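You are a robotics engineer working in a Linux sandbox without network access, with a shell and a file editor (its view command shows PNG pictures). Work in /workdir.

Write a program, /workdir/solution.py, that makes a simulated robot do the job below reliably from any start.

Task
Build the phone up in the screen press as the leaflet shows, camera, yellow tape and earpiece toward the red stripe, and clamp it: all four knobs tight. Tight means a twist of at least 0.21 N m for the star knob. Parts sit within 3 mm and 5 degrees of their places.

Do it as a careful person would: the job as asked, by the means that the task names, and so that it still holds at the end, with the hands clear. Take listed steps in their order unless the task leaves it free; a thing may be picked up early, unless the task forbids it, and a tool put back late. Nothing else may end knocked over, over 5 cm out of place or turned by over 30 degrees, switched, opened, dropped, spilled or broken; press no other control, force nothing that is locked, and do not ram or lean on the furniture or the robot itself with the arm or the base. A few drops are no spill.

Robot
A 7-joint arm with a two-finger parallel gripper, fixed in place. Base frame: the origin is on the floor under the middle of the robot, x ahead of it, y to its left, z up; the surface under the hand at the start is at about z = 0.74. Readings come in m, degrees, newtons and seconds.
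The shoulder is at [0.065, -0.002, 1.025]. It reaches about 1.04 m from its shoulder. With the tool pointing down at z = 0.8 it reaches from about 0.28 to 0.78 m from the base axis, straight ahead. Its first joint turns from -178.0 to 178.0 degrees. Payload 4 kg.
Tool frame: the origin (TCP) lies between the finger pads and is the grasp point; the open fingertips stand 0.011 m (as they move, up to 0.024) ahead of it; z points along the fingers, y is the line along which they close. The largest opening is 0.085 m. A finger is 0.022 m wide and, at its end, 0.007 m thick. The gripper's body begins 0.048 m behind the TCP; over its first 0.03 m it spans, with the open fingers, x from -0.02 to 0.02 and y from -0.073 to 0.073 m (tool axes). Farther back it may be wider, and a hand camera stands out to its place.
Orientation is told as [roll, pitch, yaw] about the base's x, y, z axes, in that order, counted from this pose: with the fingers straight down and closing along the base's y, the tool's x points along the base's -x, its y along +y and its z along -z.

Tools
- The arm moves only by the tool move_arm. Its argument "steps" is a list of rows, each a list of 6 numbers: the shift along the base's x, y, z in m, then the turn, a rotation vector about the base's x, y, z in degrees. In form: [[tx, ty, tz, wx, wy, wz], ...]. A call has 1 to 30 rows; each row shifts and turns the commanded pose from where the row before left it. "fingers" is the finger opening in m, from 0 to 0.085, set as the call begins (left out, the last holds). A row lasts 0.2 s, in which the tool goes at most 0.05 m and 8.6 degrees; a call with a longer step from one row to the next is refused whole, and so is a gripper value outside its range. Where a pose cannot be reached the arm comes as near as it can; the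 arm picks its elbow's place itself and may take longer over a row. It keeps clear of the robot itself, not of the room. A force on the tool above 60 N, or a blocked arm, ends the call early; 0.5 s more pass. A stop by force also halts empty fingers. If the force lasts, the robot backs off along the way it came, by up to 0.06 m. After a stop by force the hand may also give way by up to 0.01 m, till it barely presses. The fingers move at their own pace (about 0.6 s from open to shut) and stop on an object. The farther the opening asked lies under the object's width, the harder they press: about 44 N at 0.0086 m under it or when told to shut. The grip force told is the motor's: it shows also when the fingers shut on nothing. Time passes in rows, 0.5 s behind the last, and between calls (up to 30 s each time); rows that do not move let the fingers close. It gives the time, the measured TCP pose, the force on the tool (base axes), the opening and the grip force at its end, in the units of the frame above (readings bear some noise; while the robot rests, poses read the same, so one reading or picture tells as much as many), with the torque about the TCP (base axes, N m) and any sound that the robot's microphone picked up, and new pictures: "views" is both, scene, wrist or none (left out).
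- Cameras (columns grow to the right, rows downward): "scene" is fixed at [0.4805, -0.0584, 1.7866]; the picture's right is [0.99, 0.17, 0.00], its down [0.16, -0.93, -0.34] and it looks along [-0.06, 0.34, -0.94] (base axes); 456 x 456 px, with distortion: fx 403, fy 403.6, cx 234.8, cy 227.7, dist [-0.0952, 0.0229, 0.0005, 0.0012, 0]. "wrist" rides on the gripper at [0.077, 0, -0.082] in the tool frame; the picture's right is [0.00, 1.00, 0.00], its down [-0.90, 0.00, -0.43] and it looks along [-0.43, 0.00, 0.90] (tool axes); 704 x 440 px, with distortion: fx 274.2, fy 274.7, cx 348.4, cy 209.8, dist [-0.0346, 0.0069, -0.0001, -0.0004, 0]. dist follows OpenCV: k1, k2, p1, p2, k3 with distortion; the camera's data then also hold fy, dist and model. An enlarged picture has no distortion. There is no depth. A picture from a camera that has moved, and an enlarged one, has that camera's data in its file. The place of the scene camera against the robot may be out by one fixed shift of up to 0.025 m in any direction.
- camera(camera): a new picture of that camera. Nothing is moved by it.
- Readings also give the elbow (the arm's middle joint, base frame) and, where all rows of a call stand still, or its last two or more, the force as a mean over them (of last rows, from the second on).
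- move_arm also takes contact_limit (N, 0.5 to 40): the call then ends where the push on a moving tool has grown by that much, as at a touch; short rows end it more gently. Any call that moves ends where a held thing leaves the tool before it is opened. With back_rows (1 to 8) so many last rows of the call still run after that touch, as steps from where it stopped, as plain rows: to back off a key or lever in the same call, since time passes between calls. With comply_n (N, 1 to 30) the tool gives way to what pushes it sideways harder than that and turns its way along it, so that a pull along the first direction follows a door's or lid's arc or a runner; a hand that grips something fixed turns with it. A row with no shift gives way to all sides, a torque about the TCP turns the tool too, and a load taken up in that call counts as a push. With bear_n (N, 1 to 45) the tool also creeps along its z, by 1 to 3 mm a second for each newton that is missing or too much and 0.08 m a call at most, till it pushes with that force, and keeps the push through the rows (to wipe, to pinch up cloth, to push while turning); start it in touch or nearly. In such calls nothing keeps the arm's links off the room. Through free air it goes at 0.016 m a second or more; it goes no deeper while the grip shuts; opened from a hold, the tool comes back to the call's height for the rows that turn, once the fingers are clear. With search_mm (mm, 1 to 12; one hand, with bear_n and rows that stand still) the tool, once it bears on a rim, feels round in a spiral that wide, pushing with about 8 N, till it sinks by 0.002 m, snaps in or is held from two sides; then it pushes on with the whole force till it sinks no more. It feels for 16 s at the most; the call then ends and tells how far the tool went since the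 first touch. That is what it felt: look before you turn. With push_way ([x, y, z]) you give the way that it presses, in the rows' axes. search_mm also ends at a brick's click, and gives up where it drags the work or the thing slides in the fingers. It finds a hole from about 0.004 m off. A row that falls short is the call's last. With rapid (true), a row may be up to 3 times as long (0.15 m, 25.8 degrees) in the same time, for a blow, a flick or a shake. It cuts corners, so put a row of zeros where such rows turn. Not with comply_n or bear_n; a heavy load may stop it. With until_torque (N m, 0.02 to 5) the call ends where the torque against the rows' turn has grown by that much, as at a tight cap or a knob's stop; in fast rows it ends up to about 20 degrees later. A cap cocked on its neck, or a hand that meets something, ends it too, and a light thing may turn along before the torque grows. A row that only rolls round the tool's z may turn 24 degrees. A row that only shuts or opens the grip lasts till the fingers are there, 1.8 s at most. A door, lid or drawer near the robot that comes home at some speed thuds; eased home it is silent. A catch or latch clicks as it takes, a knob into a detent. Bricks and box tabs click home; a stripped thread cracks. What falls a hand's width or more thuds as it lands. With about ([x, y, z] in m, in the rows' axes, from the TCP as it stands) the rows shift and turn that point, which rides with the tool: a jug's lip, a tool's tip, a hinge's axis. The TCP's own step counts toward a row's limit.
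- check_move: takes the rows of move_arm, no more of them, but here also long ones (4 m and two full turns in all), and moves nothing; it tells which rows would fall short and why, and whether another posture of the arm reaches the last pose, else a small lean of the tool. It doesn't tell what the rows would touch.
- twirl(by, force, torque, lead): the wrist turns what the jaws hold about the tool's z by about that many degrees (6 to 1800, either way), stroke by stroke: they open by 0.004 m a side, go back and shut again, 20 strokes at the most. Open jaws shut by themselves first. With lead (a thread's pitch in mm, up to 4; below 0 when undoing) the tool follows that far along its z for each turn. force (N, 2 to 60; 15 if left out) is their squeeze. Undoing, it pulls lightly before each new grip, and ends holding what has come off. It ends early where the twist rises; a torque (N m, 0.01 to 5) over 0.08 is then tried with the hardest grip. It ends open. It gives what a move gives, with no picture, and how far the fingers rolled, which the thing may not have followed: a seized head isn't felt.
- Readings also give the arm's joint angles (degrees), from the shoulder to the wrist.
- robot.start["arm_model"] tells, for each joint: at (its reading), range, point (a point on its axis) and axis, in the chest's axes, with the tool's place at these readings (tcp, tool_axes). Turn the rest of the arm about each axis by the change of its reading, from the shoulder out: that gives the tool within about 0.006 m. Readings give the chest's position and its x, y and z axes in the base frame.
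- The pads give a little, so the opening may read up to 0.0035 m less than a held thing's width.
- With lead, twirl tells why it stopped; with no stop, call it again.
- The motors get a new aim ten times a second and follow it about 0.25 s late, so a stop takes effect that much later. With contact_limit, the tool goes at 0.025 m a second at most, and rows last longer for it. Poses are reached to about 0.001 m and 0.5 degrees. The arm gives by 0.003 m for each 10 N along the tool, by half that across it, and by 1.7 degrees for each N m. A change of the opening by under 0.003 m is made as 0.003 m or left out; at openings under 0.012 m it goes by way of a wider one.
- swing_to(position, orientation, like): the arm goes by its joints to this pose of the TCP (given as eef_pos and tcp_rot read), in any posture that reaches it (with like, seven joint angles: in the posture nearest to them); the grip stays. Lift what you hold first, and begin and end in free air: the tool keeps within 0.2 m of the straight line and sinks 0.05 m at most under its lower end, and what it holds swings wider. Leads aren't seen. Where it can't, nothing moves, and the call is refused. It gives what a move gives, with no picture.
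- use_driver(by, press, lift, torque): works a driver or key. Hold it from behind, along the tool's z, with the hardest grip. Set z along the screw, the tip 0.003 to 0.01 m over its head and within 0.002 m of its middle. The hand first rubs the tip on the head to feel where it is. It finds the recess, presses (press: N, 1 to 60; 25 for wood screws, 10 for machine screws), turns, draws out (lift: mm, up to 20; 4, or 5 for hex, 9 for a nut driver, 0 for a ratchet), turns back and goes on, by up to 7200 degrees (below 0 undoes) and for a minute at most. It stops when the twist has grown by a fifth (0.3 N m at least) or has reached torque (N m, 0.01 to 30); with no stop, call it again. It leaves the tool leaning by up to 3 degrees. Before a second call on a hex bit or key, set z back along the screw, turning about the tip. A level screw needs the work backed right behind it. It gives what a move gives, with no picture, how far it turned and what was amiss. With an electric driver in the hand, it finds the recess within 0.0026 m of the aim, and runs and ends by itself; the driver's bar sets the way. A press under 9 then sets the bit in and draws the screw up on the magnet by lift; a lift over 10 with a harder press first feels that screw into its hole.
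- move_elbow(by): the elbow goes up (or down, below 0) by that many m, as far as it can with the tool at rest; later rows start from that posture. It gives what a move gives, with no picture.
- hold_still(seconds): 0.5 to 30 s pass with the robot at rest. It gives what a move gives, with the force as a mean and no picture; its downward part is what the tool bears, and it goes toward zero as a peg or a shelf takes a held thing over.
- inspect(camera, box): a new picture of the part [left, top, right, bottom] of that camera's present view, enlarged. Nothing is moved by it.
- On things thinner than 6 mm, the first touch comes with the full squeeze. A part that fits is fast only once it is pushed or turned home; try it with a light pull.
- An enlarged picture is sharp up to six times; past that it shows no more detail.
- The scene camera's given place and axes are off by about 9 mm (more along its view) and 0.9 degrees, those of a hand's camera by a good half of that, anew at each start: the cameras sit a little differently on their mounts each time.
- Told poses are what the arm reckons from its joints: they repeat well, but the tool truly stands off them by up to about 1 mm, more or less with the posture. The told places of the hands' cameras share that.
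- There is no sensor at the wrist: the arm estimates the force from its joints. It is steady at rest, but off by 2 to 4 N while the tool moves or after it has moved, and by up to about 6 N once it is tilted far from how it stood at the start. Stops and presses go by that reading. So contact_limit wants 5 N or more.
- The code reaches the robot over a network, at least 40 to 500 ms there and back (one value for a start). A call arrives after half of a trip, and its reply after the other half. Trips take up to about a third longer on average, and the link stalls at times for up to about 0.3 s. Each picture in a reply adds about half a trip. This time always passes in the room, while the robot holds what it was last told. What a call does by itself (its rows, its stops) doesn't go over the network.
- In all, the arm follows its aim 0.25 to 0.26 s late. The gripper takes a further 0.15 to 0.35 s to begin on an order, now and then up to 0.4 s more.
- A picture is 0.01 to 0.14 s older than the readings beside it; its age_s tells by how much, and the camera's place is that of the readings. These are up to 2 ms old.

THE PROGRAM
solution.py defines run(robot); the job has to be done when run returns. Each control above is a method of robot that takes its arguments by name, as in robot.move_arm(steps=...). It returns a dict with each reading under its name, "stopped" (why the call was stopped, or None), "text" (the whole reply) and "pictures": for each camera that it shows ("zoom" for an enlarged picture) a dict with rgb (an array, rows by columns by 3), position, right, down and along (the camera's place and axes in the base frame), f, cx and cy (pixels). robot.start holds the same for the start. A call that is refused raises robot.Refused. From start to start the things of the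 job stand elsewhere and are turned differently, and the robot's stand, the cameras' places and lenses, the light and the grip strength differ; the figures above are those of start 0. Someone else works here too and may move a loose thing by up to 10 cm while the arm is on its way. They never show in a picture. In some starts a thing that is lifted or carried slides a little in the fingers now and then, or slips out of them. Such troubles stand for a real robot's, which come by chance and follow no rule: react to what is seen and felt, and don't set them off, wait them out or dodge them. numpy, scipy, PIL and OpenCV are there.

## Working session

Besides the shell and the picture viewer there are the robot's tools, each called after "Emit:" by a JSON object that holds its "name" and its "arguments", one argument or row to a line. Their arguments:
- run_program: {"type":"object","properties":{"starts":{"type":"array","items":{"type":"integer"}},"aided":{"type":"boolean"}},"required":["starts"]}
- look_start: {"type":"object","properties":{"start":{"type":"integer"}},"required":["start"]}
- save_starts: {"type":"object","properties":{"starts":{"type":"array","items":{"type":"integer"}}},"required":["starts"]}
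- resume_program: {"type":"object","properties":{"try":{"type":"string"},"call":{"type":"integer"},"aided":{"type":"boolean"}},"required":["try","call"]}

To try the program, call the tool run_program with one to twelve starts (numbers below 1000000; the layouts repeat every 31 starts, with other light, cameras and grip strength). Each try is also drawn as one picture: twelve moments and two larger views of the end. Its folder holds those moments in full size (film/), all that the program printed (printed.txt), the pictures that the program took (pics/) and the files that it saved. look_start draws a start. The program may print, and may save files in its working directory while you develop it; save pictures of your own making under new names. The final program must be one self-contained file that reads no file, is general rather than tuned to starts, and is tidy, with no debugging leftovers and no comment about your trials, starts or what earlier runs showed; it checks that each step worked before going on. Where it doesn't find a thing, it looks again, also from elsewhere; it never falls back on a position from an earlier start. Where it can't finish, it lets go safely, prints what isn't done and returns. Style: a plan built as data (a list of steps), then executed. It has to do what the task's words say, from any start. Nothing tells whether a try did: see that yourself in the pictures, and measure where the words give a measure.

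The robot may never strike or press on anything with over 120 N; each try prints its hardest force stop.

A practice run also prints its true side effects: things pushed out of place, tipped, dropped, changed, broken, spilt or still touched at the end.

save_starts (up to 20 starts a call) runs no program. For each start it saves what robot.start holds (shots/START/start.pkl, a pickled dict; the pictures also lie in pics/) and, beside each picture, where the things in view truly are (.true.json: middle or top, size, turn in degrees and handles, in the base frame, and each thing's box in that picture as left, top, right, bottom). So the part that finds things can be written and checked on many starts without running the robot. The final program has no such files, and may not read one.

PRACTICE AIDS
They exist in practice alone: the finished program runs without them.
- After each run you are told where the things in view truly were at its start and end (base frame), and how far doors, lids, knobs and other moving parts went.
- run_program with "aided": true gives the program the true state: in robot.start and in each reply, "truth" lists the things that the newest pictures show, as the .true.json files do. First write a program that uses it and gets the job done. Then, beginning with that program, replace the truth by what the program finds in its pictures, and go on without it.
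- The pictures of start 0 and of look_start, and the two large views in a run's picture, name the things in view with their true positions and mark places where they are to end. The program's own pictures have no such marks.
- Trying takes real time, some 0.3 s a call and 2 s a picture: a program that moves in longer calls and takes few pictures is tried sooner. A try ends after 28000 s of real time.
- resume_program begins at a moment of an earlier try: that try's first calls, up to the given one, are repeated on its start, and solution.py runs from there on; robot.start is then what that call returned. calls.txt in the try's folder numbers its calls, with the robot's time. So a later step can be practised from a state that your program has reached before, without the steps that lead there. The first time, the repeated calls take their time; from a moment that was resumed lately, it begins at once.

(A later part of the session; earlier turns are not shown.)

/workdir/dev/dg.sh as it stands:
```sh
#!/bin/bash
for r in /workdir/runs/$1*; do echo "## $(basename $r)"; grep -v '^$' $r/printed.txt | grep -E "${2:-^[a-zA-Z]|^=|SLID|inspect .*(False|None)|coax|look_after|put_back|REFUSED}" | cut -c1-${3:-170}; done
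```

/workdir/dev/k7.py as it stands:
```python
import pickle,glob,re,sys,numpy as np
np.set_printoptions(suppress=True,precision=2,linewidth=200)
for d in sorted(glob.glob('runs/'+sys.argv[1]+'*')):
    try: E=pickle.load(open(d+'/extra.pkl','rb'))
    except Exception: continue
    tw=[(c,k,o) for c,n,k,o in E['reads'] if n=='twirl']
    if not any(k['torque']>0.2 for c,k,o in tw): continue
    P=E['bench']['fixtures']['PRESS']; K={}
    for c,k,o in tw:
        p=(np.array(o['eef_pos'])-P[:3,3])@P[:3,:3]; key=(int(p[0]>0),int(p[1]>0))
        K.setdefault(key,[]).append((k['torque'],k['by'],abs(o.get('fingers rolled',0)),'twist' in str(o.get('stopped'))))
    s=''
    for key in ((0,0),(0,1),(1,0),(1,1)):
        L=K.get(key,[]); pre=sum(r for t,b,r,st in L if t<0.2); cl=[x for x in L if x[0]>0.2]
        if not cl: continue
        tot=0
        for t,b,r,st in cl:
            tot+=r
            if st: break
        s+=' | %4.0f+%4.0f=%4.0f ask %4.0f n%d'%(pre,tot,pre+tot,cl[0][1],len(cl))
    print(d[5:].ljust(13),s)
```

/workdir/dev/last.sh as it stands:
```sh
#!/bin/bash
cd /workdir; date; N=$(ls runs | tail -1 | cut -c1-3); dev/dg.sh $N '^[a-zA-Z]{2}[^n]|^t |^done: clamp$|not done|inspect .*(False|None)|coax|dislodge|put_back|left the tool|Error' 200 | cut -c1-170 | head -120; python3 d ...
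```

Emit:
{"name": "run_program", "arguments": {
  "starts": [1061,1062,1063,1064,1065,1066,1067]
}}

```text
start 1061: the program ran to its end; ended at 3014 s after 1338 calls; force stops 0; side effects: none; picture: runs/066_start1061/film.png
truly, at the start (base frame, m): gold phone housing middle [0.254, 0.357, 0.76], turned -46.0 degrees; blue logic board middle [0.173, 0.483, 0.758], turned -46.0 degrees; flat phone battery middle [0.252, 0.56, 0.758], turned -46.0 degrees; new phone screen middle [0.319, 0.419, 0.758], turned -46.0 degrees; orange pressure pad middle [0.383, 0.482, 0.76], turned -46.0 degrees; blue corner stop middle [0.515, -0.011, 0.751], turned -27.0 degrees; blue corner stop middle [0.405, 0.176, 0.751], turned 58.0 degrees; blue corner stop middle [0.843, 0.049, 0.759], turned 104.0 degrees; blue corner stop middle [0.489, 0.162, 0.746], turned 155.0 degrees; clamp bar middle [0.624, 0.189, 0.761], turned -45.0 degrees; clamp bar middle [0.663, 0.15, 0.761], turned -45.0 degrees; yellow spacer middle [0.467, 0.07, 0.75], turned 53.0 degrees; yellow spacer middle [0.755, 0.103, 0.753], turned -35.0 degrees; yellow spacer middle [0.753, -0.164, 0.745], turned -167.0 degrees; yellow spacer middle [0.769, -0.042, 0.749], turned -134.0 degrees; star knob middle [0.796, -0.106, 0.75], turned 129.0 degrees
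truly, at the end (base frame, m): gold phone housing middle [0.474, 0.29, 0.762], turned -45.0 degrees; new phone screen middle [0.473, 0.29, 0.767], turned -45.0 degrees; orange pressure pad middle [0.474, 0.289, 0.774], turned 135.0 degrees; blue corner stop middle [0.41, 0.313, 0.76], turned 134.0 degrees; blue corner stop middle [0.537, 0.266, 0.76], turned -45.0 degrees; blue corner stop middle [0.497, 0.227, 0.76], turned -135.0 degrees; blue corner stop middle [0.451, 0.353, 0.76], turned 45.0 degrees; clamp bar middle [0.451, 0.312, 0.783], turned 135.0 degrees; clamp bar middle [0.497, 0.267, 0.783], turned -45.0 degrees; yellow spacer middle [0.464, 0.235, 0.793], turned 116.0 degrees; yellow spacer middle [0.485, 0.345, 0.793], turned -162.0 degrees; yellow spacer middle [0.53, 0.301, 0.793], turned -47.0 degrees; star knob middle [0.463, 0.234, 0.808], turned 144.0 degrees; star knob middle [0.53, 0.3, 0.808], turned -36.0 degrees; star knob middle [0.418, 0.279, 0.808], turned 171.0 degrees; star knob middle [0.484, 0.346, 0.808], turned 0.0 degrees

start 1062: the program ran to its end; ended at 2442 s after 1171 calls; force stops 0; side effects: none; picture: runs/066_start1062/film.png
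truly, at the start (base frame, m): gold phone housing middle [0.196, 0.454, 0.76], turned -39.0 degrees; blue logic board middle [0.102, 0.571, 0.758], turned -39.0 degrees; flat phone battery middle [0.171, 0.656, 0.758], turned -39.0 degrees; new phone screen middle [0.253, 0.524, 0.758], turned -39.0 degrees; orange pressure pad middle [0.31, 0.593, 0.76], turned -39.0 degrees; blue corner stop middle [0.668, 0.178, 0.759], turned -59.0 degrees; blue corner stop middle [0.576, -0.054, 0.751], turned 135.0 degrees; blue corner stop middle [0.77, 0.091, 0.751], turned 113.0 degrees; blue corner stop middle [0.628, -0.03, 0.751], turned -156.0 degrees; clamp bar middle [0.553, 0.26, 0.761], turned -45.0 degrees; clamp bar middle [0.593, 0.22, 0.761], turned -45.0 degrees; yellow spacer middle [0.436, 0.535, 0.745], turned 69.0 degrees; yellow spacer middle [0.358, 0.221, 0.745], turned 67.0 degrees; yellow spacer middle [0.583, 0.383, 0.745], turned 99.0 degrees; yellow spacer middle [0.419, 0.132, 0.753], turned 115.0 degrees; star knob middle [0.456, 0.459, 0.75], turned -68.0 degrees
truly, at the end (base frame, m): gold phone housing middle [0.403, 0.361, 0.762], turned -45.0 degrees; new phone screen middle [0.403, 0.361, 0.767], turned -45.0 degrees; orange pressure pad middle [0.404, 0.36, 0.774], turned 135.0 degrees; blue corner stop middle [0.34, 0.384, 0.76], turned 135.0 degrees; blue corner stop middle [0.467, 0.337, 0.76], turned -45.0 degrees; blue corner stop middle [0.38, 0.424, 0.76], turned 45.0 degrees; blue corner stop middle [0.427, 0.297, 0.76], turned -135.0 degrees; clamp bar middle [0.38, 0.384, 0.783], turned -45.0 degrees; clamp bar middle [0.425, 0.338, 0.783], turned -45.0 degrees; yellow spacer middle [0.458, 0.371, 0.793], turned -10.0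 degrees; yellow spacer middle [0.413, 0.417, 0.793], turned -106.0 degrees; yellow spacer middle [0.393, 0.305, 0.793], turned 114.0 degrees; star knob middle [0.459, 0.371, 0.808], turned 115.0 degrees; star knob middle [0.347, 0.35, 0.808], turned 54.0 degrees; star knob middle [0.414, 0.416, 0.808], turned 24.0 degrees; star knob middle [0.393, 0.305, 0.808], turned 114.0 degrees

start 1063: the program ran to its end; ended at 2509 s after 1196 calls; force stops 0; side effects: none; picture: runs/066_start1063/film.png
truly, at the start (base frame, m): gold phone housing middle [0.241, 0.506, 0.76], turned -48.0 degrees; blue logic board middle [0.166, 0.635, 0.758], turned -48.0 degrees; flat phone battery middle [0.247, 0.709, 0.758], turned -48.0 degrees; new phone screen middle [0.308, 0.566, 0.758], turned -48.0 degrees; orange pressure pad middle [0.375, 0.626, 0.76], turned -48.0 degrees; blue corner stop middle [0.594, 0.354, 0.751], turned 91.0 degrees; blue corner stop middle [0.661, 0.423, 0.751], turned -13.0 degrees; blue corner stop middle [0.871, 0.193, 0.746], turned -84.0 degrees; blue corner stop middle [0.658, 0.147, 0.759], turned 24.0 degrees; clamp bar middle [0.624, 0.331, 0.761], turned -45.0 degrees; clamp bar middle [0.663, 0.291, 0.761], turned -45.0 degrees; yellow spacer middle [0.776, 0.084, 0.745], turned -154.0 degrees; yellow spacer middle [0.356, 0.365, 0.745], turned -111.0 degrees; yellow spacer middle [0.732, 0.199, 0.753], turned 16.0 degrees; yellow spacer middle [0.56, 0.505, 0.745], turned -86.0 degrees; star knob middle [0.557, 0.257, 0.758], turned 127.0 degrees
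truly, at the end (base frame, m): gold phone housing middle [0.474, 0.431, 0.762], turned -45.0 degrees; new phone screen middle [0.474, 0.431, 0.767], turned -45.0 degrees; orange pressure pad middle [0.474, 0.431, 0.774], turned -45.0 degrees; blue corner stop middle [0.411, 0.455, 0.76], turned 135.0 degrees; blue corner stop middle [0.497, 0.369, 0.76], turned -136.0 degrees; blue corner stop middle [0.45, 0.495, 0.76], turned 46.0 degrees; blue corner stop middle [0.537, 0.408, 0.76], turned -45.0 degrees; clamp bar middle [0.452, 0.454, 0.783], turned 135.0 degrees; clamp bar middle [0.497, 0.409, 0.783], turned 135.0 degrees; yellow spacer middle [0.485, 0.487, 0.793], turned 147.0 degrees; yellow spacer middle [0.464, 0.376, 0.793], turned -37.0 degrees; yellow spacer middle [0.418, 0.421, 0.793], turned -170.0 degrees; yellow spacer middle [0.53, 0.442, 0.793], turned -135.0 degrees; star knob middle [0.53, 0.442, 0.808], turned -3.0 degrees; star knob middle [0.463, 0.375, 0.808], turned 143.0 degrees; star knob middle [0.484, 0.487, 0.808], turned 57.0 degrees

start 1064: the program ran to its end; ended at 2406 s after 1200 calls; force stops 0; side effects: none; picture: runs/066_start1064/film.png
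truly, at the start (base frame, m): gold phone housing middle [0.156, 0.477, 0.76], turned -35.0 degrees; blue logic board middle [0.052, 0.586, 0.758], turned -35.0 degrees; flat phone battery middle [0.115, 0.676, 0.758], turned -35.0 degrees; new phone screen middle [0.207, 0.551, 0.758], turned -35.0 degrees; orange pressure pad middle [0.259, 0.624, 0.76], turned -35.0 degrees; blue corner stop middle [0.359, 0.159, 0.751], turned 128.0 degrees; blue corner stop middle [0.305, 0.231, 0.751], turned -122.0 degrees; blue corner stop middle [0.438, 0.084, 0.746], turned -101.0 degrees; blue corner stop middle [0.46, 0.192, 0.758], turned -13.0 degrees; clamp bar middle [0.553, 0.26, 0.761], turned -45.0 degrees; clamp bar middle [0.593, 0.221, 0.761], turned -45.0 degrees; yellow spacer middle [0.407, 0.139, 0.753], turned 91.0 degrees; yellow spacer middle [0.677, 0.064, 0.753], turned 57.0 degrees; yellow spacer middle [0.549, -0.001, 0.753], turned -31.0 degrees; yellow spacer middle [0.38, 0.212, 0.745], turned -160.0 degrees; star knob middle [0.695, -0.073, 0.75], turned -65.0 degrees
truly, at the end (base frame, m): gold phone housing middle [0.404, 0.361, 0.762], turned -45.0 degrees; new phone screen middle [0.403, 0.36, 0.767], turned -45.0 degrees; orange pressure pad middle [0.403, 0.36, 0.774], turned 135.0 degrees; blue corner stop middle [0.467, 0.337, 0.76], turned -45.0 degrees; blue corner stop middle [0.426, 0.297, 0.761], turned -134.0 degrees; blue corner stop middle [0.34, 0.384, 0.76], turned 135.0 degrees; blue corner stop middle [0.38, 0.424, 0.76], turned 45.0 degrees; clamp bar middle [0.38, 0.383, 0.783], turned -45.0 degrees; clamp bar middle [0.425, 0.338, 0.783], turned -46.0 degrees; yellow spacer middle [0.458, 0.371, 0.793], turned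 131.0 degrees; yellow spacer middle [0.393, 0.305, 0.793], turned 113.0 degrees; yellow spacer middle [0.414, 0.417, 0.793], turned 147.0 degrees; star knob middle [0.347, 0.35, 0.808], turned 112.0 degrees; star knob middle [0.392, 0.305, 0.808], turned 25.0 degrees; star knob middle [0.459, 0.371, 0.808], turned -126.0 degrees; star knob middle [0.414, 0.416, 0.808], turned -65.0 degrees

start 1065: the program ran to its end; ended at 2550 s after 1216 calls; force stops 0; side effects: none; picture: runs/066_start1065/film.png
truly, at the start (base frame, m): gold phone housing middle [0.245, 0.451, 0.76], turned -48.0 degrees; blue logic board middle [0.169, 0.58, 0.758], turned -48.0 degrees; flat phone battery middle [0.251, 0.654, 0.758], turned -48.0 degrees; new phone screen middle [0.312, 0.511, 0.758], turned -48.0 degrees; orange pressure pad middle [0.379, 0.571, 0.76], turned -48.0 degrees; blue corner stop middle [0.888, 0.038, 0.751], turned 170.0 degrees; blue corner stop middle [0.456, 0.24, 0.751], turned -13.0 degrees; blue corner stop middle [0.588, 0.14, 0.754], turned 171.0 degrees; blue corner stop middle [0.709, -0.09, 0.749], turned -67.0 degrees; clamp bar middle [0.659, 0.225, 0.761], turned -45.0 degrees; clamp bar middle [0.699, 0.185, 0.761], turned -45.0 degrees; yellow spacer middle [0.621, 0.378, 0.745], turned 3.0 degrees; yellow spacer middle [0.826, 0.126, 0.753], turned -29.0 degrees; yellow spacer middle [0.602, 0.239, 0.747], turned 170.0 degrees; yellow spacer middle [0.748, 0.16, 0.753], turned 146.0 degrees; star knob middle [0.656, 0.092, 0.758], turned 102.0 degrees
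truly, at the end (base frame, m): gold phone housing middle [0.509, 0.326, 0.762], turned -45.0 degrees; new phone screen middle [0.51, 0.325, 0.767], turned -45.0 degrees; orange pressure pad middle [0.509, 0.325, 0.774], turned 136.0 degrees; blue corner stop middle [0.446, 0.349, 0.76], turned 136.0 degrees; blue corner stop middle [0.486, 0.389, 0.76], turned 45.0 degrees; blue corner stop middle [0.573, 0.302, 0.761], turned -45.0 degrees; blue corner stop middle [0.533, 0.262, 0.76], turned -135.0 degrees; clamp bar middle [0.487, 0.348, 0.783], turned -45.0 degrees; clamp bar middle [0.532, 0.303, 0.783], turned 135.0 degrees; yellow spacer middle [0.52, 0.381, 0.793], turned -62.0 degrees; yellow spacer middle [0.499, 0.27, 0.793], turned 118.0 degrees; yellow spacer middle [0.566, 0.336, 0.793], turned 35.0 degrees; star knob middle [0.52, 0.381, 0.808], turned -1.0 degrees; star knob middle [0.499, 0.269, 0.808], turned -157.0 degrees; star knob middle [0.565, 0.336, 0.808], turned 86.0 degrees; star knob middle [0.453, 0.315, 0.808], turned 19.0 degrees

start 1066: the program ran to its end; ended at 3107 s after 1281 calls; force stops 0; side effects: none; picture: runs/066_start1066/film.png
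truly, at the start (base frame, m): gold phone housing middle [0.125, 0.431, 0.76], turned -42.0 degrees; blue logic board middle [0.036, 0.551, 0.758], turned -42.0 degrees; flat phone battery middle [0.109, 0.633, 0.758], turned -42.0 degrees; new phone screen middle [0.185, 0.498, 0.758], turned -42.0 degrees; orange pressure pad middle [0.245, 0.565, 0.76], turned -42.0 degrees; blue corner stop middle [0.264, 0.226, 0.751], turned 26.0 degrees; blue corner stop middle [0.664, 0.015, 0.751], turned -44.0 degrees; blue corner stop middle [0.482, 0.129, 0.759], turned -136.0 degrees; blue corner stop middle [0.329, 0.111, 0.748], turned 46.0 degrees; clamp bar middle [0.482, 0.26, 0.761], turned -45.0 degrees; clamp bar middle [0.522, 0.221, 0.761], turned -45.0 degrees; yellow spacer middle [0.641, 0.08, 0.753], turned -149.0 degrees; yellow spacer middle [0.596, 0.325, 0.745], turned 88.0 degrees; yellow spacer middle [0.705, 0.069, 0.745], turned 59.0 degrees; yellow spacer middle [0.518, 0.119, 0.753], turned 52.0 degrees; star knob middle [0.598, 0.044, 0.758], turned -166.0 degrees
truly, at the end (base frame, m): gold phone housing middle [0.332, 0.361, 0.762], turned -44.0 degrees; new phone screen middle [0.332, 0.361, 0.767], turned -45.0 degrees; orange pressure pad middle [0.333, 0.361, 0.774], turned 135.0 degrees; blue corner stop middle [0.309, 0.424, 0.76], turned 45.0 degrees; blue corner stop middle [0.396, 0.337, 0.76], turned -45.0 degrees; blue corner stop middle [0.356, 0.298, 0.76], turned -134.0 degrees; blue corner stop middle [0.269, 0.384, 0.76], turned 135.0 degrees; clamp bar middle [0.309, 0.384, 0.783], turned -45.0 degrees; clamp bar middle [0.355, 0.338, 0.783], turned -44.0 degrees; yellow spacer middle [0.277, 0.351, 0.793], turned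 -26.0 degrees; yellow spacer middle [0.388, 0.371, 0.793], turned -101.0 degrees; yellow spacer middle [0.322, 0.305, 0.793], turned 92.0 degrees; yellow spacer middle [0.342, 0.416, 0.793], turned -164.0 degrees; star knob middle [0.343, 0.416, 0.808], turned -60.0 degrees; star knob middle [0.322, 0.305, 0.808], turned -2.0 degrees; star knob middle [0.277, 0.35, 0.808], turned -51.0 degrees

start 1067: the program ran to its end; ended at 2588 s after 1139 calls; force stops 0; side effects: none; picture: runs/066_start1067/film.png
truly, at the start (base frame, m): gold phone housing middle [0.253, 0.294, 0.76], turned -44.0 degrees; blue logic board middle [0.168, 0.418, 0.758], turned -44.0 degrees; flat phone battery middle [0.245, 0.497, 0.758], turned -44.0 degrees; new phone screen middle [0.316, 0.359, 0.758], turned -44.0 degrees; orange pressure pad middle [0.378, 0.424, 0.76], turned -44.0 degrees; blue corner stop middle [0.32, 0.111, 0.751], turned 7.0 degrees; blue corner stop middle [0.807, 0.028, 0.759], turned 161.0 degrees; blue corner stop middle [0.476, 0.041, 0.751], turned -43.0 degrees; blue corner stop middle [0.586, -0.134, 0.746], turned -163.0 degrees; clamp bar middle [0.624, 0.119, 0.761], turned -45.0 degrees; clamp bar middle [0.663, 0.079, 0.761], turned -45.0 degrees; yellow spacer middle [0.615, -0.052, 0.753], turned 50.0 degrees; yellow spacer middle [0.677, -0.012, 0.753], turned 140.0 degrees; yellow spacer middle [0.452, 0.07, 0.745], turned 128.0 degrees; yellow spacer middle [0.469, -0.005, 0.749], turned -78.0 degrees; star knob middle [0.525, 0.332, 0.75], turned 121.0 degrees
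truly, at the end (base frame, m): gold phone housing middle [0.474, 0.219, 0.762], turned -45.0 degrees; new phone screen middle [0.474, 0.22, 0.767], turned -45.0 degrees; orange pressure pad middle [0.473, 0.219, 0.774], turned 135.0 degrees; blue corner stop middle [0.451, 0.283, 0.761], turned 47.0 degrees; blue corner stop middle [0.497, 0.156, 0.76], turned -135.0 degrees; blue corner stop middle [0.41, 0.242, 0.76], turned 134.0 degrees; blue corner stop middle [0.537, 0.196, 0.76], turned -45.0 degrees; clamp bar middle [0.452, 0.242, 0.783], turned 135.0 degrees; clamp bar middle [0.496, 0.197, 0.783], turned -46.0 degrees; yellow spacer middle [0.53, 0.231, 0.793], turned 13.0 degrees; yellow spacer middle [0.484, 0.275, 0.793], turned -33.0 degrees; yellow spacer middle [0.464, 0.164, 0.793], turned -127.0 degrees; yellow spacer middle [0.418, 0.209, 0.793], turned 73.0 degrees; star knob middle [0.463, 0.163, 0.808], turned 26.0 degrees; star knob middle [0.53, 0.23, 0.808], turned -156.0 degrees; star knob middle [0.484, 0.275, 0.808], turned -64.0 degrees
```

```bash
cd /workdir && dev/last.sh
```

```text
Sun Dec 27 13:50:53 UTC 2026
## 066_start1061
corner stops: the part does not sit in the fingers as it should; trying again
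 put_back #181 p48 
done: clamp
t 3013.9 real 1295.0915925502777 cpu 136.844491449
## 066_start1062
done: clamp
t 2442.2 real 1129.0546684265137 cpu 120.123256998
## 066_start1063
done: clamp
t 2508.6 real 1092.009873867035 cpu 113.023622317
## 066_start1064
done: clamp
t 2405.7 real 1123.841260433197 cpu 134.07652737
## 066_start1065
done: clamp
t 2549.6 real 1114.9836375713348 cpu 112.244200492
## 066_start1066
star knobs: the part is not where it was; trying again
done: clamp
t 3107.3 real 1299.7864379882812 cpu 124.907635725
## 066_start1067
done: clamp
t 2588.1 real 1133.2359855175018 cpu 112.705715692
066_start1061  |  922+ 885=1807 ask  804 n3 |  920+ 893=1813 ask  806 n3 |  920+ 893=1813 ask  806 n3 |  922+ 891=1813 ask  804 n3
066_start1062  |  922+ 905=1827 ask  804 n5 |  910+ 929=1839 ask  816 n5 |  922+ 901=1823 ask  804 n5 |  920+ 947=1867 ask  806 n5
066_start1063  |  910+ 897=1807 ask  816 n3 |  890+ 917=1807 ask  836 n3 |  920+ 902=1822 ask  806 n3 |  900+ 923=1823 ask  826 n3
066_start1064  |  922+ 885=1807 ask  804 n3 |  910+ 897=1807 ask  816 n3 |  922+ 901=1823 ask  804 n3 |  920+ 903=1823 ask  806 n3
066_start1065  |  922+ 901=1823 ask  804 n3 |  910+ 897=1807 ask  816 n3 |  922+ 885=1807 ask  804 n3 |  920+ 887=1807 ask  806 n3
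066_start1066  |  920+1087=2007 ask  806 n6 |  910+ 933=1843 ask  816 n6 |  922+ 905=1827 ask  804 n6 |  920+ 906=1826 ask  806 n6
066_start1067  |  920+ 887=1807 ask  806 n3 |  922+ 885=1807 ask  804 n3 |  922+ 885=1807 ask  804 n3 |  910+ 903=1813 ask  816 n3
```

View /workdir/dev/leaf1.png

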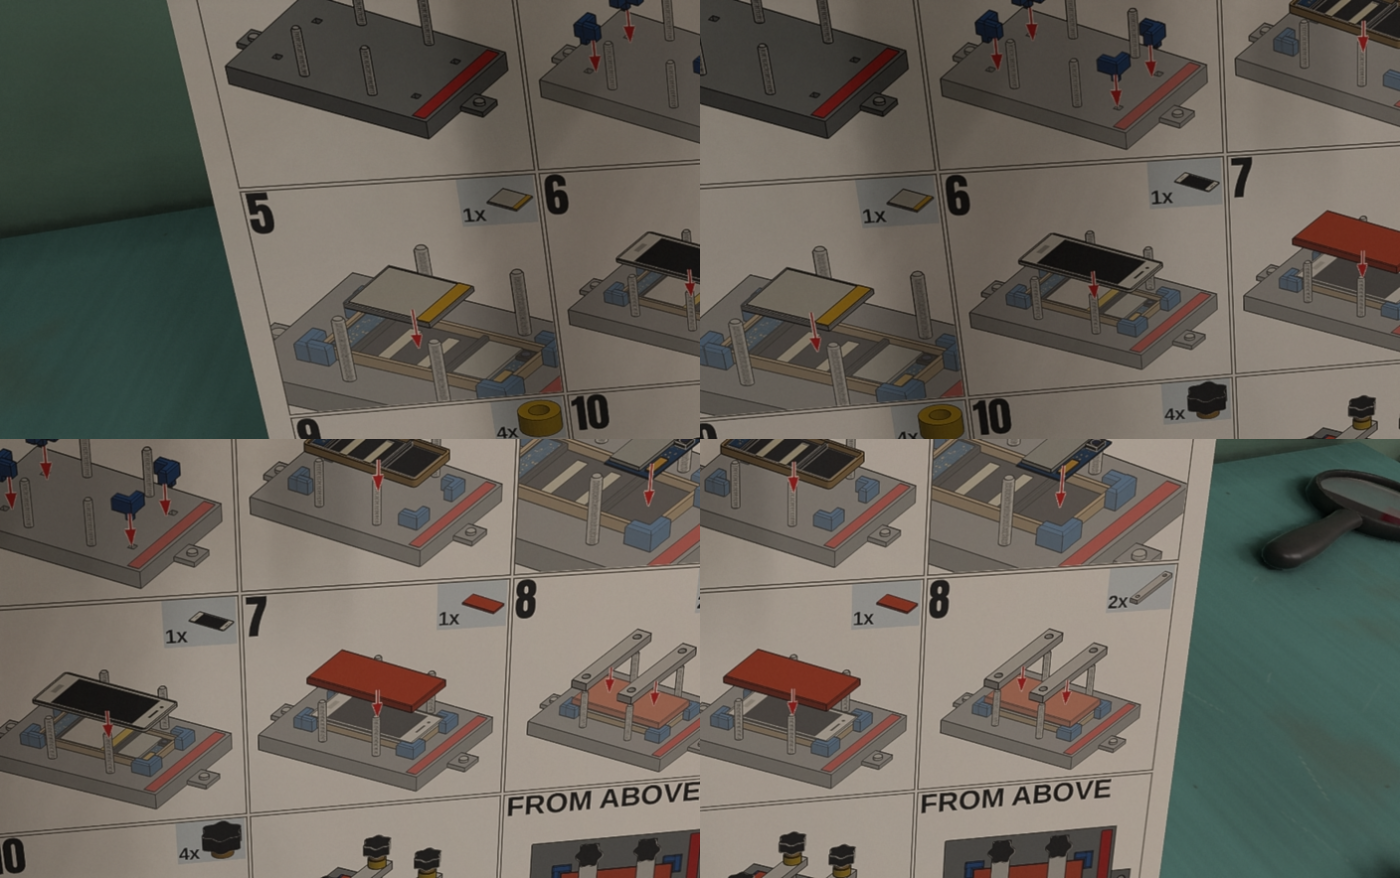

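View /workdir/runs/066_start1066/film.png

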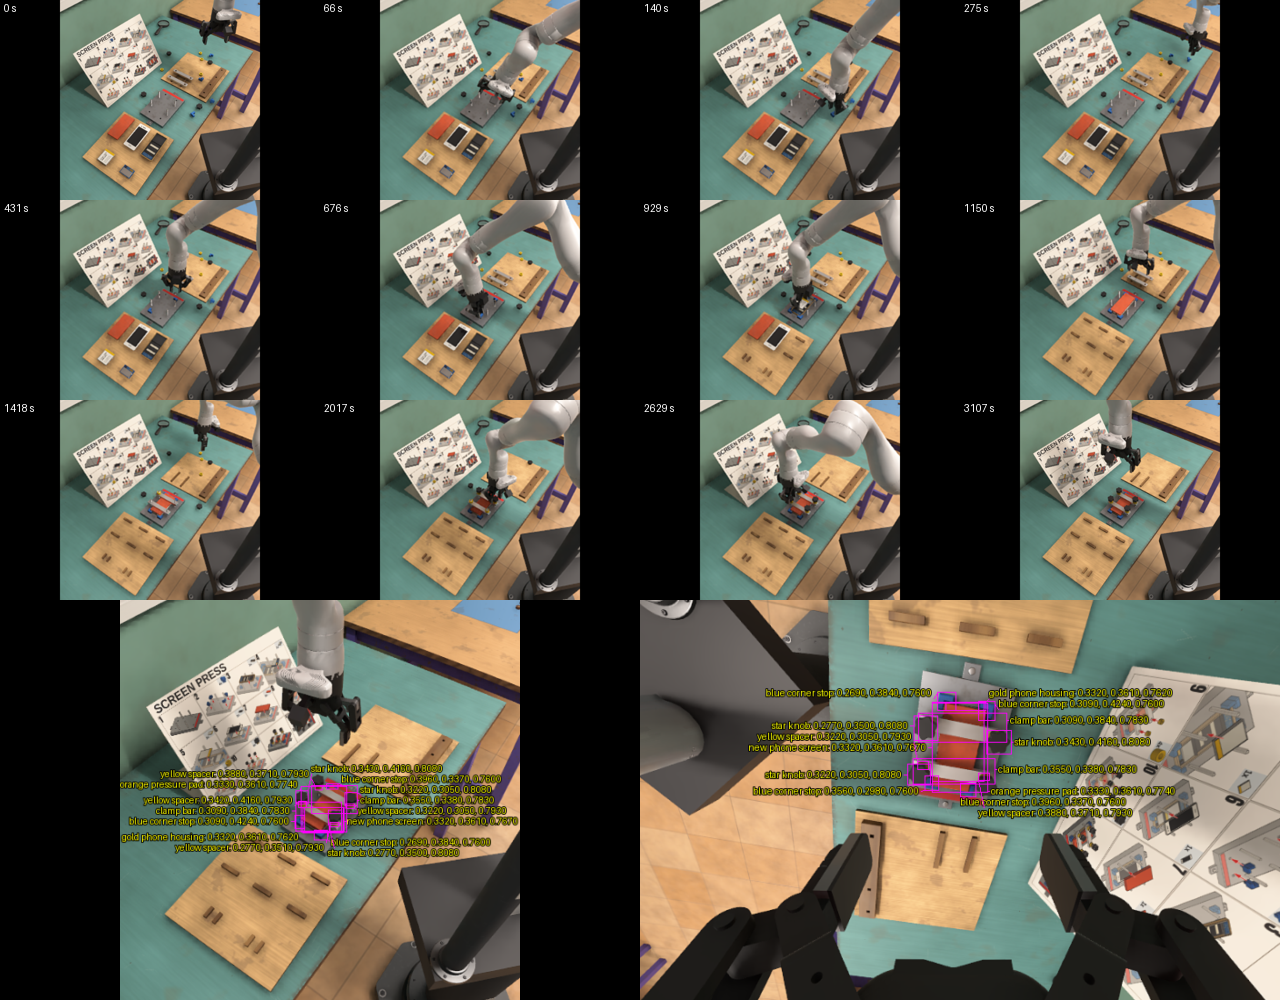

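```bash
cd /workdir && cat src/25_chart.py src/30_models.py src/40_hand.py; sed -n 110,200p src/45_recognise.py
```

```text
PAINTS = ('table', 'wood', 'blue', 'yellow', 'red', 'plain', 'white', 'black', 'dim')


def disc(size):
    return cv2.getStructuringElement(cv2.MORPH_ELLIPSE, (int(size) | 1,) * 2)


def blown_out(view, blur):
    """Hues, each with the mask of the pixels that are too bright for the camera to show it."""
    raw = cv2.GaussianBlur(np.float32(view.rgb), (0, 0), blur)
    r, g, b = cv2.split(raw * view.gains / view.gains[1])
    return [(TABLE_HUE, (g > 245) & (np.maximum(r, raw[..., 0]) < np.minimum(b, g - 15))),
            (WOOD_HUE, (raw[..., 0] > 250) & (g > 215) & (b > 0.58 * g) & (b < 0.86 * g)),
            (PAD_HUE, (raw[..., 0] > 250) & (r > 1.5 * g) & (b > 0.45 * g))]


@lru_cache(maxsize=4)
def paints(view, blur=0.7):
    """For each pixel, how well it fits each of the PAINTS, from 0 to 1. Dim is darker than all around it."""
    r, g, b = cv2.split(view.smooth(blur) + 6)
    red, blue, light = np.log(r / g), np.log(b / g), np.log(r + g + b)
    for hue, mask in blown_out(view, blur):
        red[mask], blue[mask] = hue

    def above(value, low, high):
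        return np.clip((value - low) / (high - low), 0, 1)

    shares = {'blue': above(blue, 0.1, 0.22) * above(-red, 0.0, 0.15),
              'yellow': above(-blue - 2 * red, 0.2, 0.4) * above(red, -0.15, -0.05) * above(-blue, 0.25, 0.4),
              'red': above(red + 0.5 * blue, 0.25, 0.4)}
    rest = 1 - np.maximum.reduce(list(shares.values()))
    shares['table'] = rest * above(-red, 0.08, 0.18)
    shares['wood'] = rest * above(red - blue, 0.28, 0.42) * above(red, 0.0, 0.1)
    ground = light[np.maximum(shares['table'], shares['wood']) > 0.9]
    light = light - min(np.median(ground if len(ground) > 100 else light), np.log(580))
    shares['black'] = above(-light, 0.55, 0.9) * rest
    shares['plain'] = np.maximum(rest - shares['table'] - shares['wood'], shares['black'])
    shares['white'] = shares['plain'] * above(light, -0.1, 0.2)
    cell = 2 * MM * view.scale(view.on_level([view.size / 2], TABLE_LEVEL)[0])
    coarse = cv2.resize(light, None, fx=1 / cell, fy=1 / cell, interpolation=cv2.INTER_AREA)
    around = cv2.morphologyEx(coarse, cv2.MORPH_CLOSE, disc(25))
    shares['dim'] = shares['plain'] * above(cv2.resize(around, light.shape[::-1]) - light, 0.1, 0.3)
    return np.dstack([shares[name] for name in PAINTS])


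class Chart:
    """The paints in some views, laid out as seen from above on the level of `middle`, but for the `screens`."""

    def __init__(self, views, middle, half, cell=2 * MM, screens=()):
        ticks = np.arange(-half, half, cell)
        self.cell, self.points = cell, middle + np.stack(np.meshgrid(ticks, ticks, [0.0]), -1)[:, :, 0]
        total = np.zeros(self.points.shape[:2] + (len(PAINTS),), np.float32)
        weight = np.zeros(self.points.shape[:2], np.float32)
        for view in views:
            hidden, shares = np.float32(view.cover(view.hand, 5)), paints(view)
            for band in (slice(first, first + 150) for first in range(0, len(ticks), 150)):
                points = self.points[band]
                pixels, rays = view.project(points), unit(points - view.eye)
                seen = view.shows(pixels, 2) & (view.sample(hidden, pixels) == 0) & (rays @ view.T[:3, 2] > 0.4)
                beyond = points + rays * (TABLE_LEVEL - middle[2]) / rays[..., 2:]
                for solid, T in screens:
                    seen[seen] = ~solid.hides(apply(inv(T), view.eye), apply(inv(T), beyond[seen]), 4 * MM)
                w = np.float32(seen * rays[..., 2] ** 20)
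                total[band] += np.dstack([view.sample(shares[..., k:k + 4], pixels) for k in (0, 4, 8)]) * w[..., None]
                weight[band] += w
        total /= np.maximum(weight, 1e-9)[..., None]
        self.seen, self.shares = weight > 1e-9, dict(zip(PAINTS, np.moveaxis(total, 2, 0)))
        self.shares['ground'] = np.minimum(self.shares['table'] + self.shares['wood'], 1)

    def inside(self, T, half_x, half_y):
        """Which cells lie in a rectangle (mm) about a pose."""
        return (np.abs(apply(inv(T), self.points)[..., :2]) < np.array([half_x, half_y]) * MM).all(-1)

    def find(self, pattern, allowed, step=4):
        """The pose that best fits a pattern of (paint, x0, x1, y0, y1) patches, and its score."""
        rows, columns = np.nonzero(allowed & (self.shares[pattern[0][0]] > 0.3))
        if not len(rows):
            return np.eye(4), 0.0
        pad = int(max(np.abs(patch[1:]).max() for patch in pattern) * 1.5 * MM / self.cell) + 2
        width = allowed.shape[1] + 2 * pad
        cells = (rows + pad) * width + columns + pad
        maps = {patch[0]: np.pad(cv2.GaussianBlur(self.shares[patch[0]], (0, 0), 1), pad).ravel()
                for patch in pattern}
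        spots = [np.stack(np.meshgrid(np.linspace(x0, x1, int(np.clip((x1 - x0) / 6, 1, 5)) + 1),
                                      np.linspace(y0, y1, int(np.clip((y1 - y0) / 6, 1, 5)) + 1)), -1).reshape(-1, 2)
                 for _, x0, x1, y0, y1 in pattern]
        first = spots[0].mean(0)

        def search(cells, yaws):
            best = 0.0, cells[0], 0.0
            for yaw in yaws:
                R, score = turn(Z, yaw)[:2, :2], 1.0
                for patch, points in zip(pattern, spots):
                    offsets = np.int64(np.round((points - first) @ R.T * MM / self.cell)) @ [1, width]
                    score = score * (0.1 + 0.9 * maps[patch[0]].take(cells[:, None] + offsets, mode='clip').mean(1))
                best = max(best, (score.max(), cells[score.argmax()], yaw))
            return best

        _, cell, yaw = search(cells[::1 + len(cells) // 3000], np.arange(-180, 180, step))
        near = np.hypot(cells // width - cell // width, cells % width - cell % width) < 10
        score, cell, yaw = search(cells[near], yaw + np.arange(-2 * step, 2 * step, 0.5))
        T = flat(*self.points[cell // width - pad, cell % width - pad], yaw) @ flat(*-first * MM)
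        return T, score ** (1 / len(pattern))


# ---------------------------------------------------------------- the things, in mm

CORNERS = ((-1, -1), (1, -1), (1, 1), (-1, 1))
HOLES = [(65.5 * a, 32.5 * b) for a, b in CORNERS]
STUDS = [(32.0 * a, 47.0 * b) for a, b in CORNERS]
STUD_TOP, PRESS_HEIGHT, WOOD_HEIGHT, REST_HEIGHT = 47.5, 18.0, 8.0, 16.0

# The press has its origin in the middle of its top, and x toward the red stripe.
PRESS = Shape(
    [block(-95, 95, -66, 66, -PRESS_HEIGHT, 0)]
    + [block(x - 11, x + 11, -12, 12, -PRESS_HEIGHT, -9) for x in (-106, 106)]
    + [cylinder(x, y, 4, 0, STUD_TOP - 1, n=12) for x, y in STUDS],
    [Mark(rect(x - 3.2, x + 3.2, y - 3.2, y + 3.2, 0), 'dark') for x, y in HOLES]
    + [Mark(rect(79, 91, -62, 62, 0.1), 'red'), Mark(rect(-95, 95, -66, 66, 0), 'any')]
    + [Mark(circle(x, y, 3.1, STUD_TOP, 16), 'any') for x, y in STUDS],
    pitch=2 * MM,
    pattern=[('red', 82, 88, -56, 56), ('plain', -88, 72, -58, 58), ('plain', 99, 110, -6, 6),
             ('ground', -88, 88, 74, 80), ('ground', -88, 88, -80, -74), ('ground', 101, 106, 20, 60)])

# The tray, the rack and the leaflet have their origin on the table.
_RIM = [('table', -130, 130, 144, 148), ('table', -130, 130, -148, -144), ('table', 144, 148, -130, 130),
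        ('table', -148, -144, -130, 130), ('wood', -130, 130, 134, 136), ('wood', -130, 130, -136, -134),
        ('wood', 134, 136, -130, 130), ('wood', -136, -134, -130, 130)]
TRAY = Shape([block(-140, 140, -140, 140, 0, WOOD_HEIGHT, 'red')]
             + [block(x - 5, x + 5, y - 23, y + 23, 0, REST_HEIGHT) for x in (18, 106) for y in (-89, 2, 93)]
             + [block(-96, -72, y - 4, y + 4, 0, REST_HEIGHT) for y in (-70, -46, 40, 64)], pitch=5 * MM,
             pattern=[('wood', -30, -20, -5, 5), ('red', 10, 114, 72, 112), ('black', 25, 99, -16, 20)] + _RIM)
RACK = Shape([block(-140, 140, -140, 140, 0, WOOD_HEIGHT, 'red'), block(-126.5, 126.5, -128, -89.5, 0, 20.5)]
             + [block(-125, -39, y - 7, y + 7, 0, REST_HEIGHT) for y in (20, 80)], pitch=5 * MM,
             pattern=[('wood', -5, 5, -5, 5), ('plain', -114, -106, 10, 90), ('plain', -58, -50, 10, 90)] + _RIM)
LEAFLET_LEAN = pose(turn(X, 50))
LEAFLET = Shape([Solid(apply(LEAFLET_LEAN, rect(-212, 212, 0, 340, 1)), rect(-212, 212, 0, 220, 0))],
                [Mark(apply(LEAFLET_LEAN, rect(-210, 210, 0, 335, 1.5)), 'grey', (0, 1, 3))], pitch=6 * MM,
                pattern=[('white', -10, 10, 5, 10), ('white', -200, -100, 5, 10), ('white', 100, 200, 5, 10),
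                         ('ground', -200, -100, -12, -6), ('ground', 100, 200, -12, -6),
                         ('ground', -226, -218, 0, 8), ('ground', 218, 226, 0, 8)])


def _stop_arm(x0, x1, y0, y1):
    return Solid(rect(x0, x1, y0, y1, 0), rect(x0, x1, y0, y1, 12),
                 rect(x0 + 1.5, x1 - 1.5, y0 + 1.5, y1 - 1.5, 13.5), tint='blue')


# A corner stop has its origin at the root of its peg, and its arms along x and y.
STOP = Shape(
    [_stop_arm(-6, 15, -6, 3), _stop_arm(-6, 3, 1.5, 15),
     Solid(rect(-3, 3, -3, 3, 0), rect(-3, 3, -3, 3, -8.3), rect(-1.8, 1.8, -1.8, 1.8, -9.5), tint='blue')],
    pitch=0.8 * MM)

# The other parts have their origin in the middle of their underside.
HOUSING = Shape(
    [block(-60, 60, -27, 27, 0, 2), block(-59, 59, 25.8, 29, 0, 8), block(-59, 59, -29, -25.8, 0, 8),
     block(58.8, 62, -26, 26, 0, 8), block(-62, -58.8, -26, 26, 0, 8),
     block(16.2, 20.4, -26, 26, 0, 6.5), block(-59, -42, -26, 26, 0, 6.9)],
    [Mark(rounded(62, 29, 4, 8), 'any'), Mark(rect(-58.8, 58.8, -25.8, 25.8, 8), 'any'),
     Mark(rect(-30.05, -21.85, -20, 20, 2.2), 'light'), Mark(rect(-4.05, 4.15, -20, 20, 2.2), 'light'),
     Mark(rect(-57.8, -43.7, -23.1, 23.1, 7.1), 'blue')], pitch=2 * MM,
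    pattern=[('blue', -55, -47, -19, 19), ('plain', -38, 55, -20, 20), ('white', -27, -25, -15, 15),
             ('white', -1, 1, -15, 15)])

BOARD = Shape(
    [block(-18.5, 18.5, -25.1, 25.1, 0.2, 1.3, 'blue'), block(-16.5, 6.6, -22.1, 22.1, 1.3, 4.1),
     block(8, 16.8, 11.5, 20.3, 1.3, 4.4), block(9.3, 15.7, -20.2, -3.9, 1.3, 2.6)],
    [Mark(rect(-16.5, 6.6, -22.1, 22.1, 4.1), '-blue'), Mark(rect(8, 16.8, 11.5, 20.3, 4.4), 'any'),
     Mark(rect(9.3, 15.7, -20.2, -3.9, 2.6), 'warm')], pitch=1.2 * MM,
    pattern=[('plain', -13, 3, -18, 18), ('blue', 10, 16, 0, 8), ('ground', 23, 26, -22, 22),
             ('ground', -26, -23, -22, 22), ('ground', -15, 15, 30, 33), ('ground', -15, 15, -33, -30)])

BATTERY = Shape(
    [Solid(rect(-28.2, 28.2, -25, 25, 0.2), rect(-28.2, 28.2, -25, 25, 4.2),
           rect(-27.8, 27.8, -24.6, 24.6, 4.55), tint='any')],
    [Mark(rect(-26.3, 19.1, -23.1, 23.1, 4.6), 'any', (0, 2, 3)),
     Mark(rect(19.1, 27.9, -24.5, 24.5, 4.6), 'yellow')],
    pattern=[('yellow', 22, 25, -20, 20), ('white', -23, 15, -20, 20), ('plain', -23, -20, -20, 20)])

SCREEN = Shape(
    [Solid(rounded(62, 29, 4, 0), rounded(62, 29, 4, 3.2), tint='any')],
    [Mark(rect(-44.3, 44.1, -24.1, 24.1, 3.3), 'dark'), Mark(rect(50.9, 53.1, -7.4, 7.4, 3.3), 'dark'),
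     Mark(rect(-55.3, -49.9, -7.6, 7.6, 3.3), 'dark'), Mark(circle(52.4, 14.4, 1.7, 3.3, 16), 'dark')],
    pitch=2 * MM,
    pattern=[('black', -40, 40, -20, 20), ('white', 48, 59, -25, -12), ('white', 48, 59, 18, 25),
             ('white', -59, -48, -25, -12), ('white', -59, -48, 12, 25)])

PAD = Shape([block(-62, 62, -29, 29, 0, 8.8, 'red')], pitch=2 * MM,
            pattern=[('red', -40, 40, -24, 24), ('red', 50, 58, -25, 25), ('red', -58, -50, -25, 25)])
SQUASHED_PAD = Shape([block(-62, 62, -27.5, 27.5, 0, 8.8, 'red')], pitch=2 * MM)

BAR = Shape(
    [block(-10, 10, -60, 60, 0, 10, 'any')],
    [Mark(ring[::way], 'any') for z, way in ((10, 1), (0, -1))
     for ring in (rect(-10, 10, -60, 60, z), rect(-60, 60, 0, 10, 10 * way)[:, [2, 0, 1]],
                  circle(0, -47, 4.8, z), circle(0, 47, 4.8, z))],
    pattern=[('plain', -6, 6, -38, 38), ('plain', -6, 6, 54, 56), ('plain', -6, 6, -56, -54),
             ('ground', 16, 19, -50, 50), ('ground', -19, -16, -50, 50),
             ('ground', -6, 6, 67, 70), ('ground', -6, 6, -70, -67)])

SPACER = Shape(
    [cylinder(0, 0, 9.5, 0, 10, 'yellow')],
    [Mark(circle(0, 0, 4.6, 10), 'any'), Mark(circle(0, 0, 4.6, 0)[::-1], 'any')], pitch=0.8 * MM)


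def _star(degrees, z, inset=0.0):
    a = np.radians(degrees)
    radius = 13.3 + 1.55 * np.cos(6 * a) - inset
    return np.c_[radius * np.cos(a), radius * np.sin(a), np.full(len(a), z)] * MM


def _star_piece(degrees):
    return Solid(_star(degrees, 8.2, 0.6), _star(degrees, 8.8), _star(degrees, 19.4), _star(degrees, 20, 0.6),
                 tint='dark')


_LOBE = np.array([-25, -12, -6, 0, 6, 12, 25])
KNOB = Shape(
    [_star_piece(np.r_[_LOBE, _LOBE + 180] + k) for k in (0, 60, 120)]
    + [_star_piece(np.r_[25:360:60, 35:360:60]), cylinder(0, 0, 8, 0, 8.2, 'yellow', 24)],
    [Mark(circle(0, 0, 8, 0)[::-1], 'any'), Mark(_star(np.arange(0, 360, 4), 20, 0.4), 'any')], pitch=0.9 * MM)


# ---------------------------------------------------------------- the hand, and what is in its way

DOWN = np.diag([-1.0, 1.0, -1.0])


def fingertip(opening):
    """How far the fingertips stand ahead of the TCP; they move on an arc as they shut."""
    return np.sqrt(0.0575 ** 2 - (opening / 2 - 0.0057) ** 2) - 0.033


@lru_cache(maxsize=None)
def _hand_solids(opening):
    face, tip = opening / 2, fingertip(opening * MM) / MM
    solids = []
    for side in (-1, 1):
        pad = [(face, tip), (face + 7.5, tip), (face + 7.5, tip - 38), (face, tip - 38)]
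        links = [(face, tip - 36), (face + 12, tip - 36), (face + 33, tip - 43), (face + 35, tip - 51),
                 (72, -68), (72, -92), (min(face, 20), -92)]
        for outline, half in ((pad, 11), (links, 19)):
            solids.append(Solid(np.array([(x, side * y, z) for y, z in outline for x in (-half, half)]) * MM))
    return solids + [block(-20, 20, -40, 40, -92, -48)]


def hand_solids(opening):
    """Finger, links, finger, links and palm, in the tool's frame."""
    return _hand_solids(round(opening / MM * 2) / 2)


WRIST = [Solid(circle(0, 0, 30, -62, 12), circle(0, 0, 44, -80, 12), circle(0, 0, 46, -320, 12)),
         block(40, 104, -26, 26, -118, -68), block(-72, -30, -24, 24, -125, -72),
         block(30, 90, -50, 50, -175, -135)]


def skin(solid, pitch):
    """Points all over a solid's surface."""
    points = []
    for corners in solid.points[ConvexHull(solid.points).simplices]:
        n = int(np.ceil(np.linalg.norm(corners - np.roll(corners, 1, 0), axis=1).max() / pitch))
        shares = np.array([(i, j, n - i - j) for i in range(n + 1) for j in range(n + 1 - i)]) / n
        points.append(shares @ corners)
    points = np.vstack([solid.points] + points)
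    keep = np.unique(np.round(points / pitch), axis=0, return_index=True)[1]
    return np.vstack([solid.points, points[keep]])


@lru_cache(maxsize=None)
def _hand_skin(opening):
    pitches = [3 * MM, 7 * MM, 3 * MM, 7 * MM, 9 * MM]
    return np.vstack([skin(s, p) for s, p in zip(_hand_solids(opening), pitches)]
                     + [skin(s, 14 * MM) for s in WRIST])


def hand_skin(opening):
    return _hand_skin(round(opening / MM))


@lru_cache(maxsize=None)
def part_skin(shape):
    return np.vstack([skin(solid, 3 * MM) for solid in shape.solids])


@dataclass
class Box:
    """An obstacle: a box about a pose, its upright edges rounded by `radius`."""
    T: np.ndarray
    half: np.ndarray
    radius: float = 0.0

    def distance(self, points):
        over = np.abs((points - self.T[:3, 3]) @ self.T[:3, :3]) - self.half
        a, b = over[:, 0] + self.radius, over[:, 1] + self.radius
        side = np.hypot(np.maximum(a, 0), np.maximum(b, 0)) + np.minimum(np.maximum(a, b), 0) - self.radius
        up = over[:, 2]
        return np.hypot(np.maximum(side, 0), np.maximum(up, 0)) + np.minimum(np.maximum(side, up), 0)


def boxes(solids, T):
    """Obstacles for solids at a pose."""
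    result = []
    for solid in solids:
        low, high = solid.points.min(0), solid.points.max(0)
        half = (high - low) / 2
        widest = np.linalg.norm(solid.points[:, :2] - (low + high)[:2] / 2, axis=1).max()
        radius = half[:2].min() if widest < 1.05 * half[:2].max() and half[:2].min() > 0.8 * widest else 0.0
        result.append(Box(T @ pose(p=(low + high) / 2), half, radius))
    return result


def clearance(points, obstacles, enough=0.02):
    """The least distance from the points to the obstacles, up to `enough`."""
    low, high, least = points.min(0), points.max(0), enough
    for box in obstacles:
        span = np.abs(box.T[:3, :3]) @ box.half + max(least, 0)
        a, b = box.T[:3, 3] - span, box.T[:3, 3] + span
        if (a < high).all() and (b > low).all():
            near = points[points[:, 2] < b[2]]
            least = min(least, box.distance(near).min())
    return least


    if shape is not STOP:
        ups[2:] = [(unit(np.r_[T[2, :2], 0]), 1)]
    up, count = max(ups, key=lambda rest: rest[0] @ T[2, :3])
    R, middle = aligning(T[:3, :3] @ up, Z) @ T[:3, :3], apply(T, shape.middle)
    return pose(R, middle - R @ shape.middle), count


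def lies(shape):
    """The ways in which a flat part may lie on a level top, as poses about the spot under its middle."""
    turns = [turn(Y, roll) for roll in (0, 90, 45, -45)] if shape is BAR else [turn(Z, 0), turn(Z, 180)]
    return [pose(R, -np.r_[R[:2] @ shape.middle, (shape.points @ R[2]).min()]) for R in turns]


def canonical(shape, T):
    """A spacer looks the same either way up and at any spin: give it its z up and its y level."""
    if shape is not SPACER:
        return T
    R = turn(Z, heading(T[:3, 2] * np.sign(T[2, 2]))) @ turn(Y, min(angle(T[:3, 2], Z), angle(T[:3, 2], -Z)))
    return pose(R, apply(T, shape.middle) - R @ shape.middle)


def likeness(shape, T, views, masks):
    """How well a pose explains the masks and the paints in them, from 0 to 1."""
    shares = []
    for view, mask in zip(views, masks):
        cover = view.cover(placed(shape, T))
        shares.append((cover & mask).sum() / (cover | mask).sum())
        if shape is KNOB:
            star, hub = view.cover(placed(shape, T)[:-1]), view.cover(placed(shape, T)[-1:])
            hub &= True if T[:3, 2] @ (view.eye - apply(T, [0, 0, 8.2 * MM])) < 0 else ~star
            brass = mask & (paints(view, 1.5)[..., PAINTS.index('yellow')] > 0.5)
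            shares[-1] -= 0.5 * (brass ^ hub).sum() / cover.sum()
    return np.mean(shares)


def recognise(shape, views, near, ground, others):
    """The best fit of a small part to enlarged pictures, and its lead over the other ways to lie."""
    seen = [(view, patch(shape, view, near, others)) for view in views]
    seen = [(view, mask) for view, mask in seen if mask is not None]
    if len(seen) < 2:
        return Fit(np.eye(4), 0.0), 0.0
    views, masks = zip(*seen)

    def worth(result):
        foot = lowest(shape, result.T)
        afloat = max(abs(foot[2] - ground(foot)) / MM - 2, 0)
        afloat += 1.5 * (ground(foot) > ground(apply(result.T, shape.middle)))
        return (result.score + likeness(shape, result.T, views, masks)) / 2 - min(0.04 * afloat, 0.2)

    resting, thorough = [], len(views) > 2
    for up, _ in RESTS[shape]:
        turns = np.array([turn(Z, yaw) @ aligning(unit(up), Z) for yaw in range(0, 360, 3)])
        if shape is not STOP and abs(up[2]) == 1:
            turns = turns[:20 if shape is KNOB else 1]
        guesses = unlike(shape, outline_fit(shape, views, masks, near, turns), 10 if shape is KNOB else 2, 7)
        guesses += [pose(R, near - R @ shape.middle) for R in turns[::4] if thorough]
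        for T, level in product(guesses, {ground(near + 8 * MM * way) for way in (X, -X, Y, -Y)}):
            T = shifted(T, Z * (level - lowest(shape, T)[2]))
            resting.append(slide(shape, T, views, 18 if thorough else 7, others))
    resting = sorted(resting, key=lambda result: -result.score)[:30]
    resting.sort(key=lambda result: -result.score - 0.5 * likeness(shape, result.T, views, masks))
    starts = [result.T for result in resting[:8 if thorough else 4]]
    starts += [fit(shape, T, views, (4, 2), belief(T, (6, 6, 6), (40, 40, 40)), others, 0.1).T
               for T in unlike(shape, outline_fit(shape, views, masks, near, attitudes(shape)), 4, 28)]
    fine = [fit(shape, T, views, (1.5, 1, 0.7, 0.4), belief(T, (4, 4, 4), (15, 15, 15)), others, 0.4) for T in starts]
    best, *rest = sorted((Fit(result.T, worth(result)) for result in fine), key=lambda f: -f.score)
    rivals = [other.score for other in rest if 30 < angle(other.T[:3, 2], best.T[:3, 2]) < (150 if shape is SPACER else 181)]
    return best, best.score - max(rivals, default=0)
```

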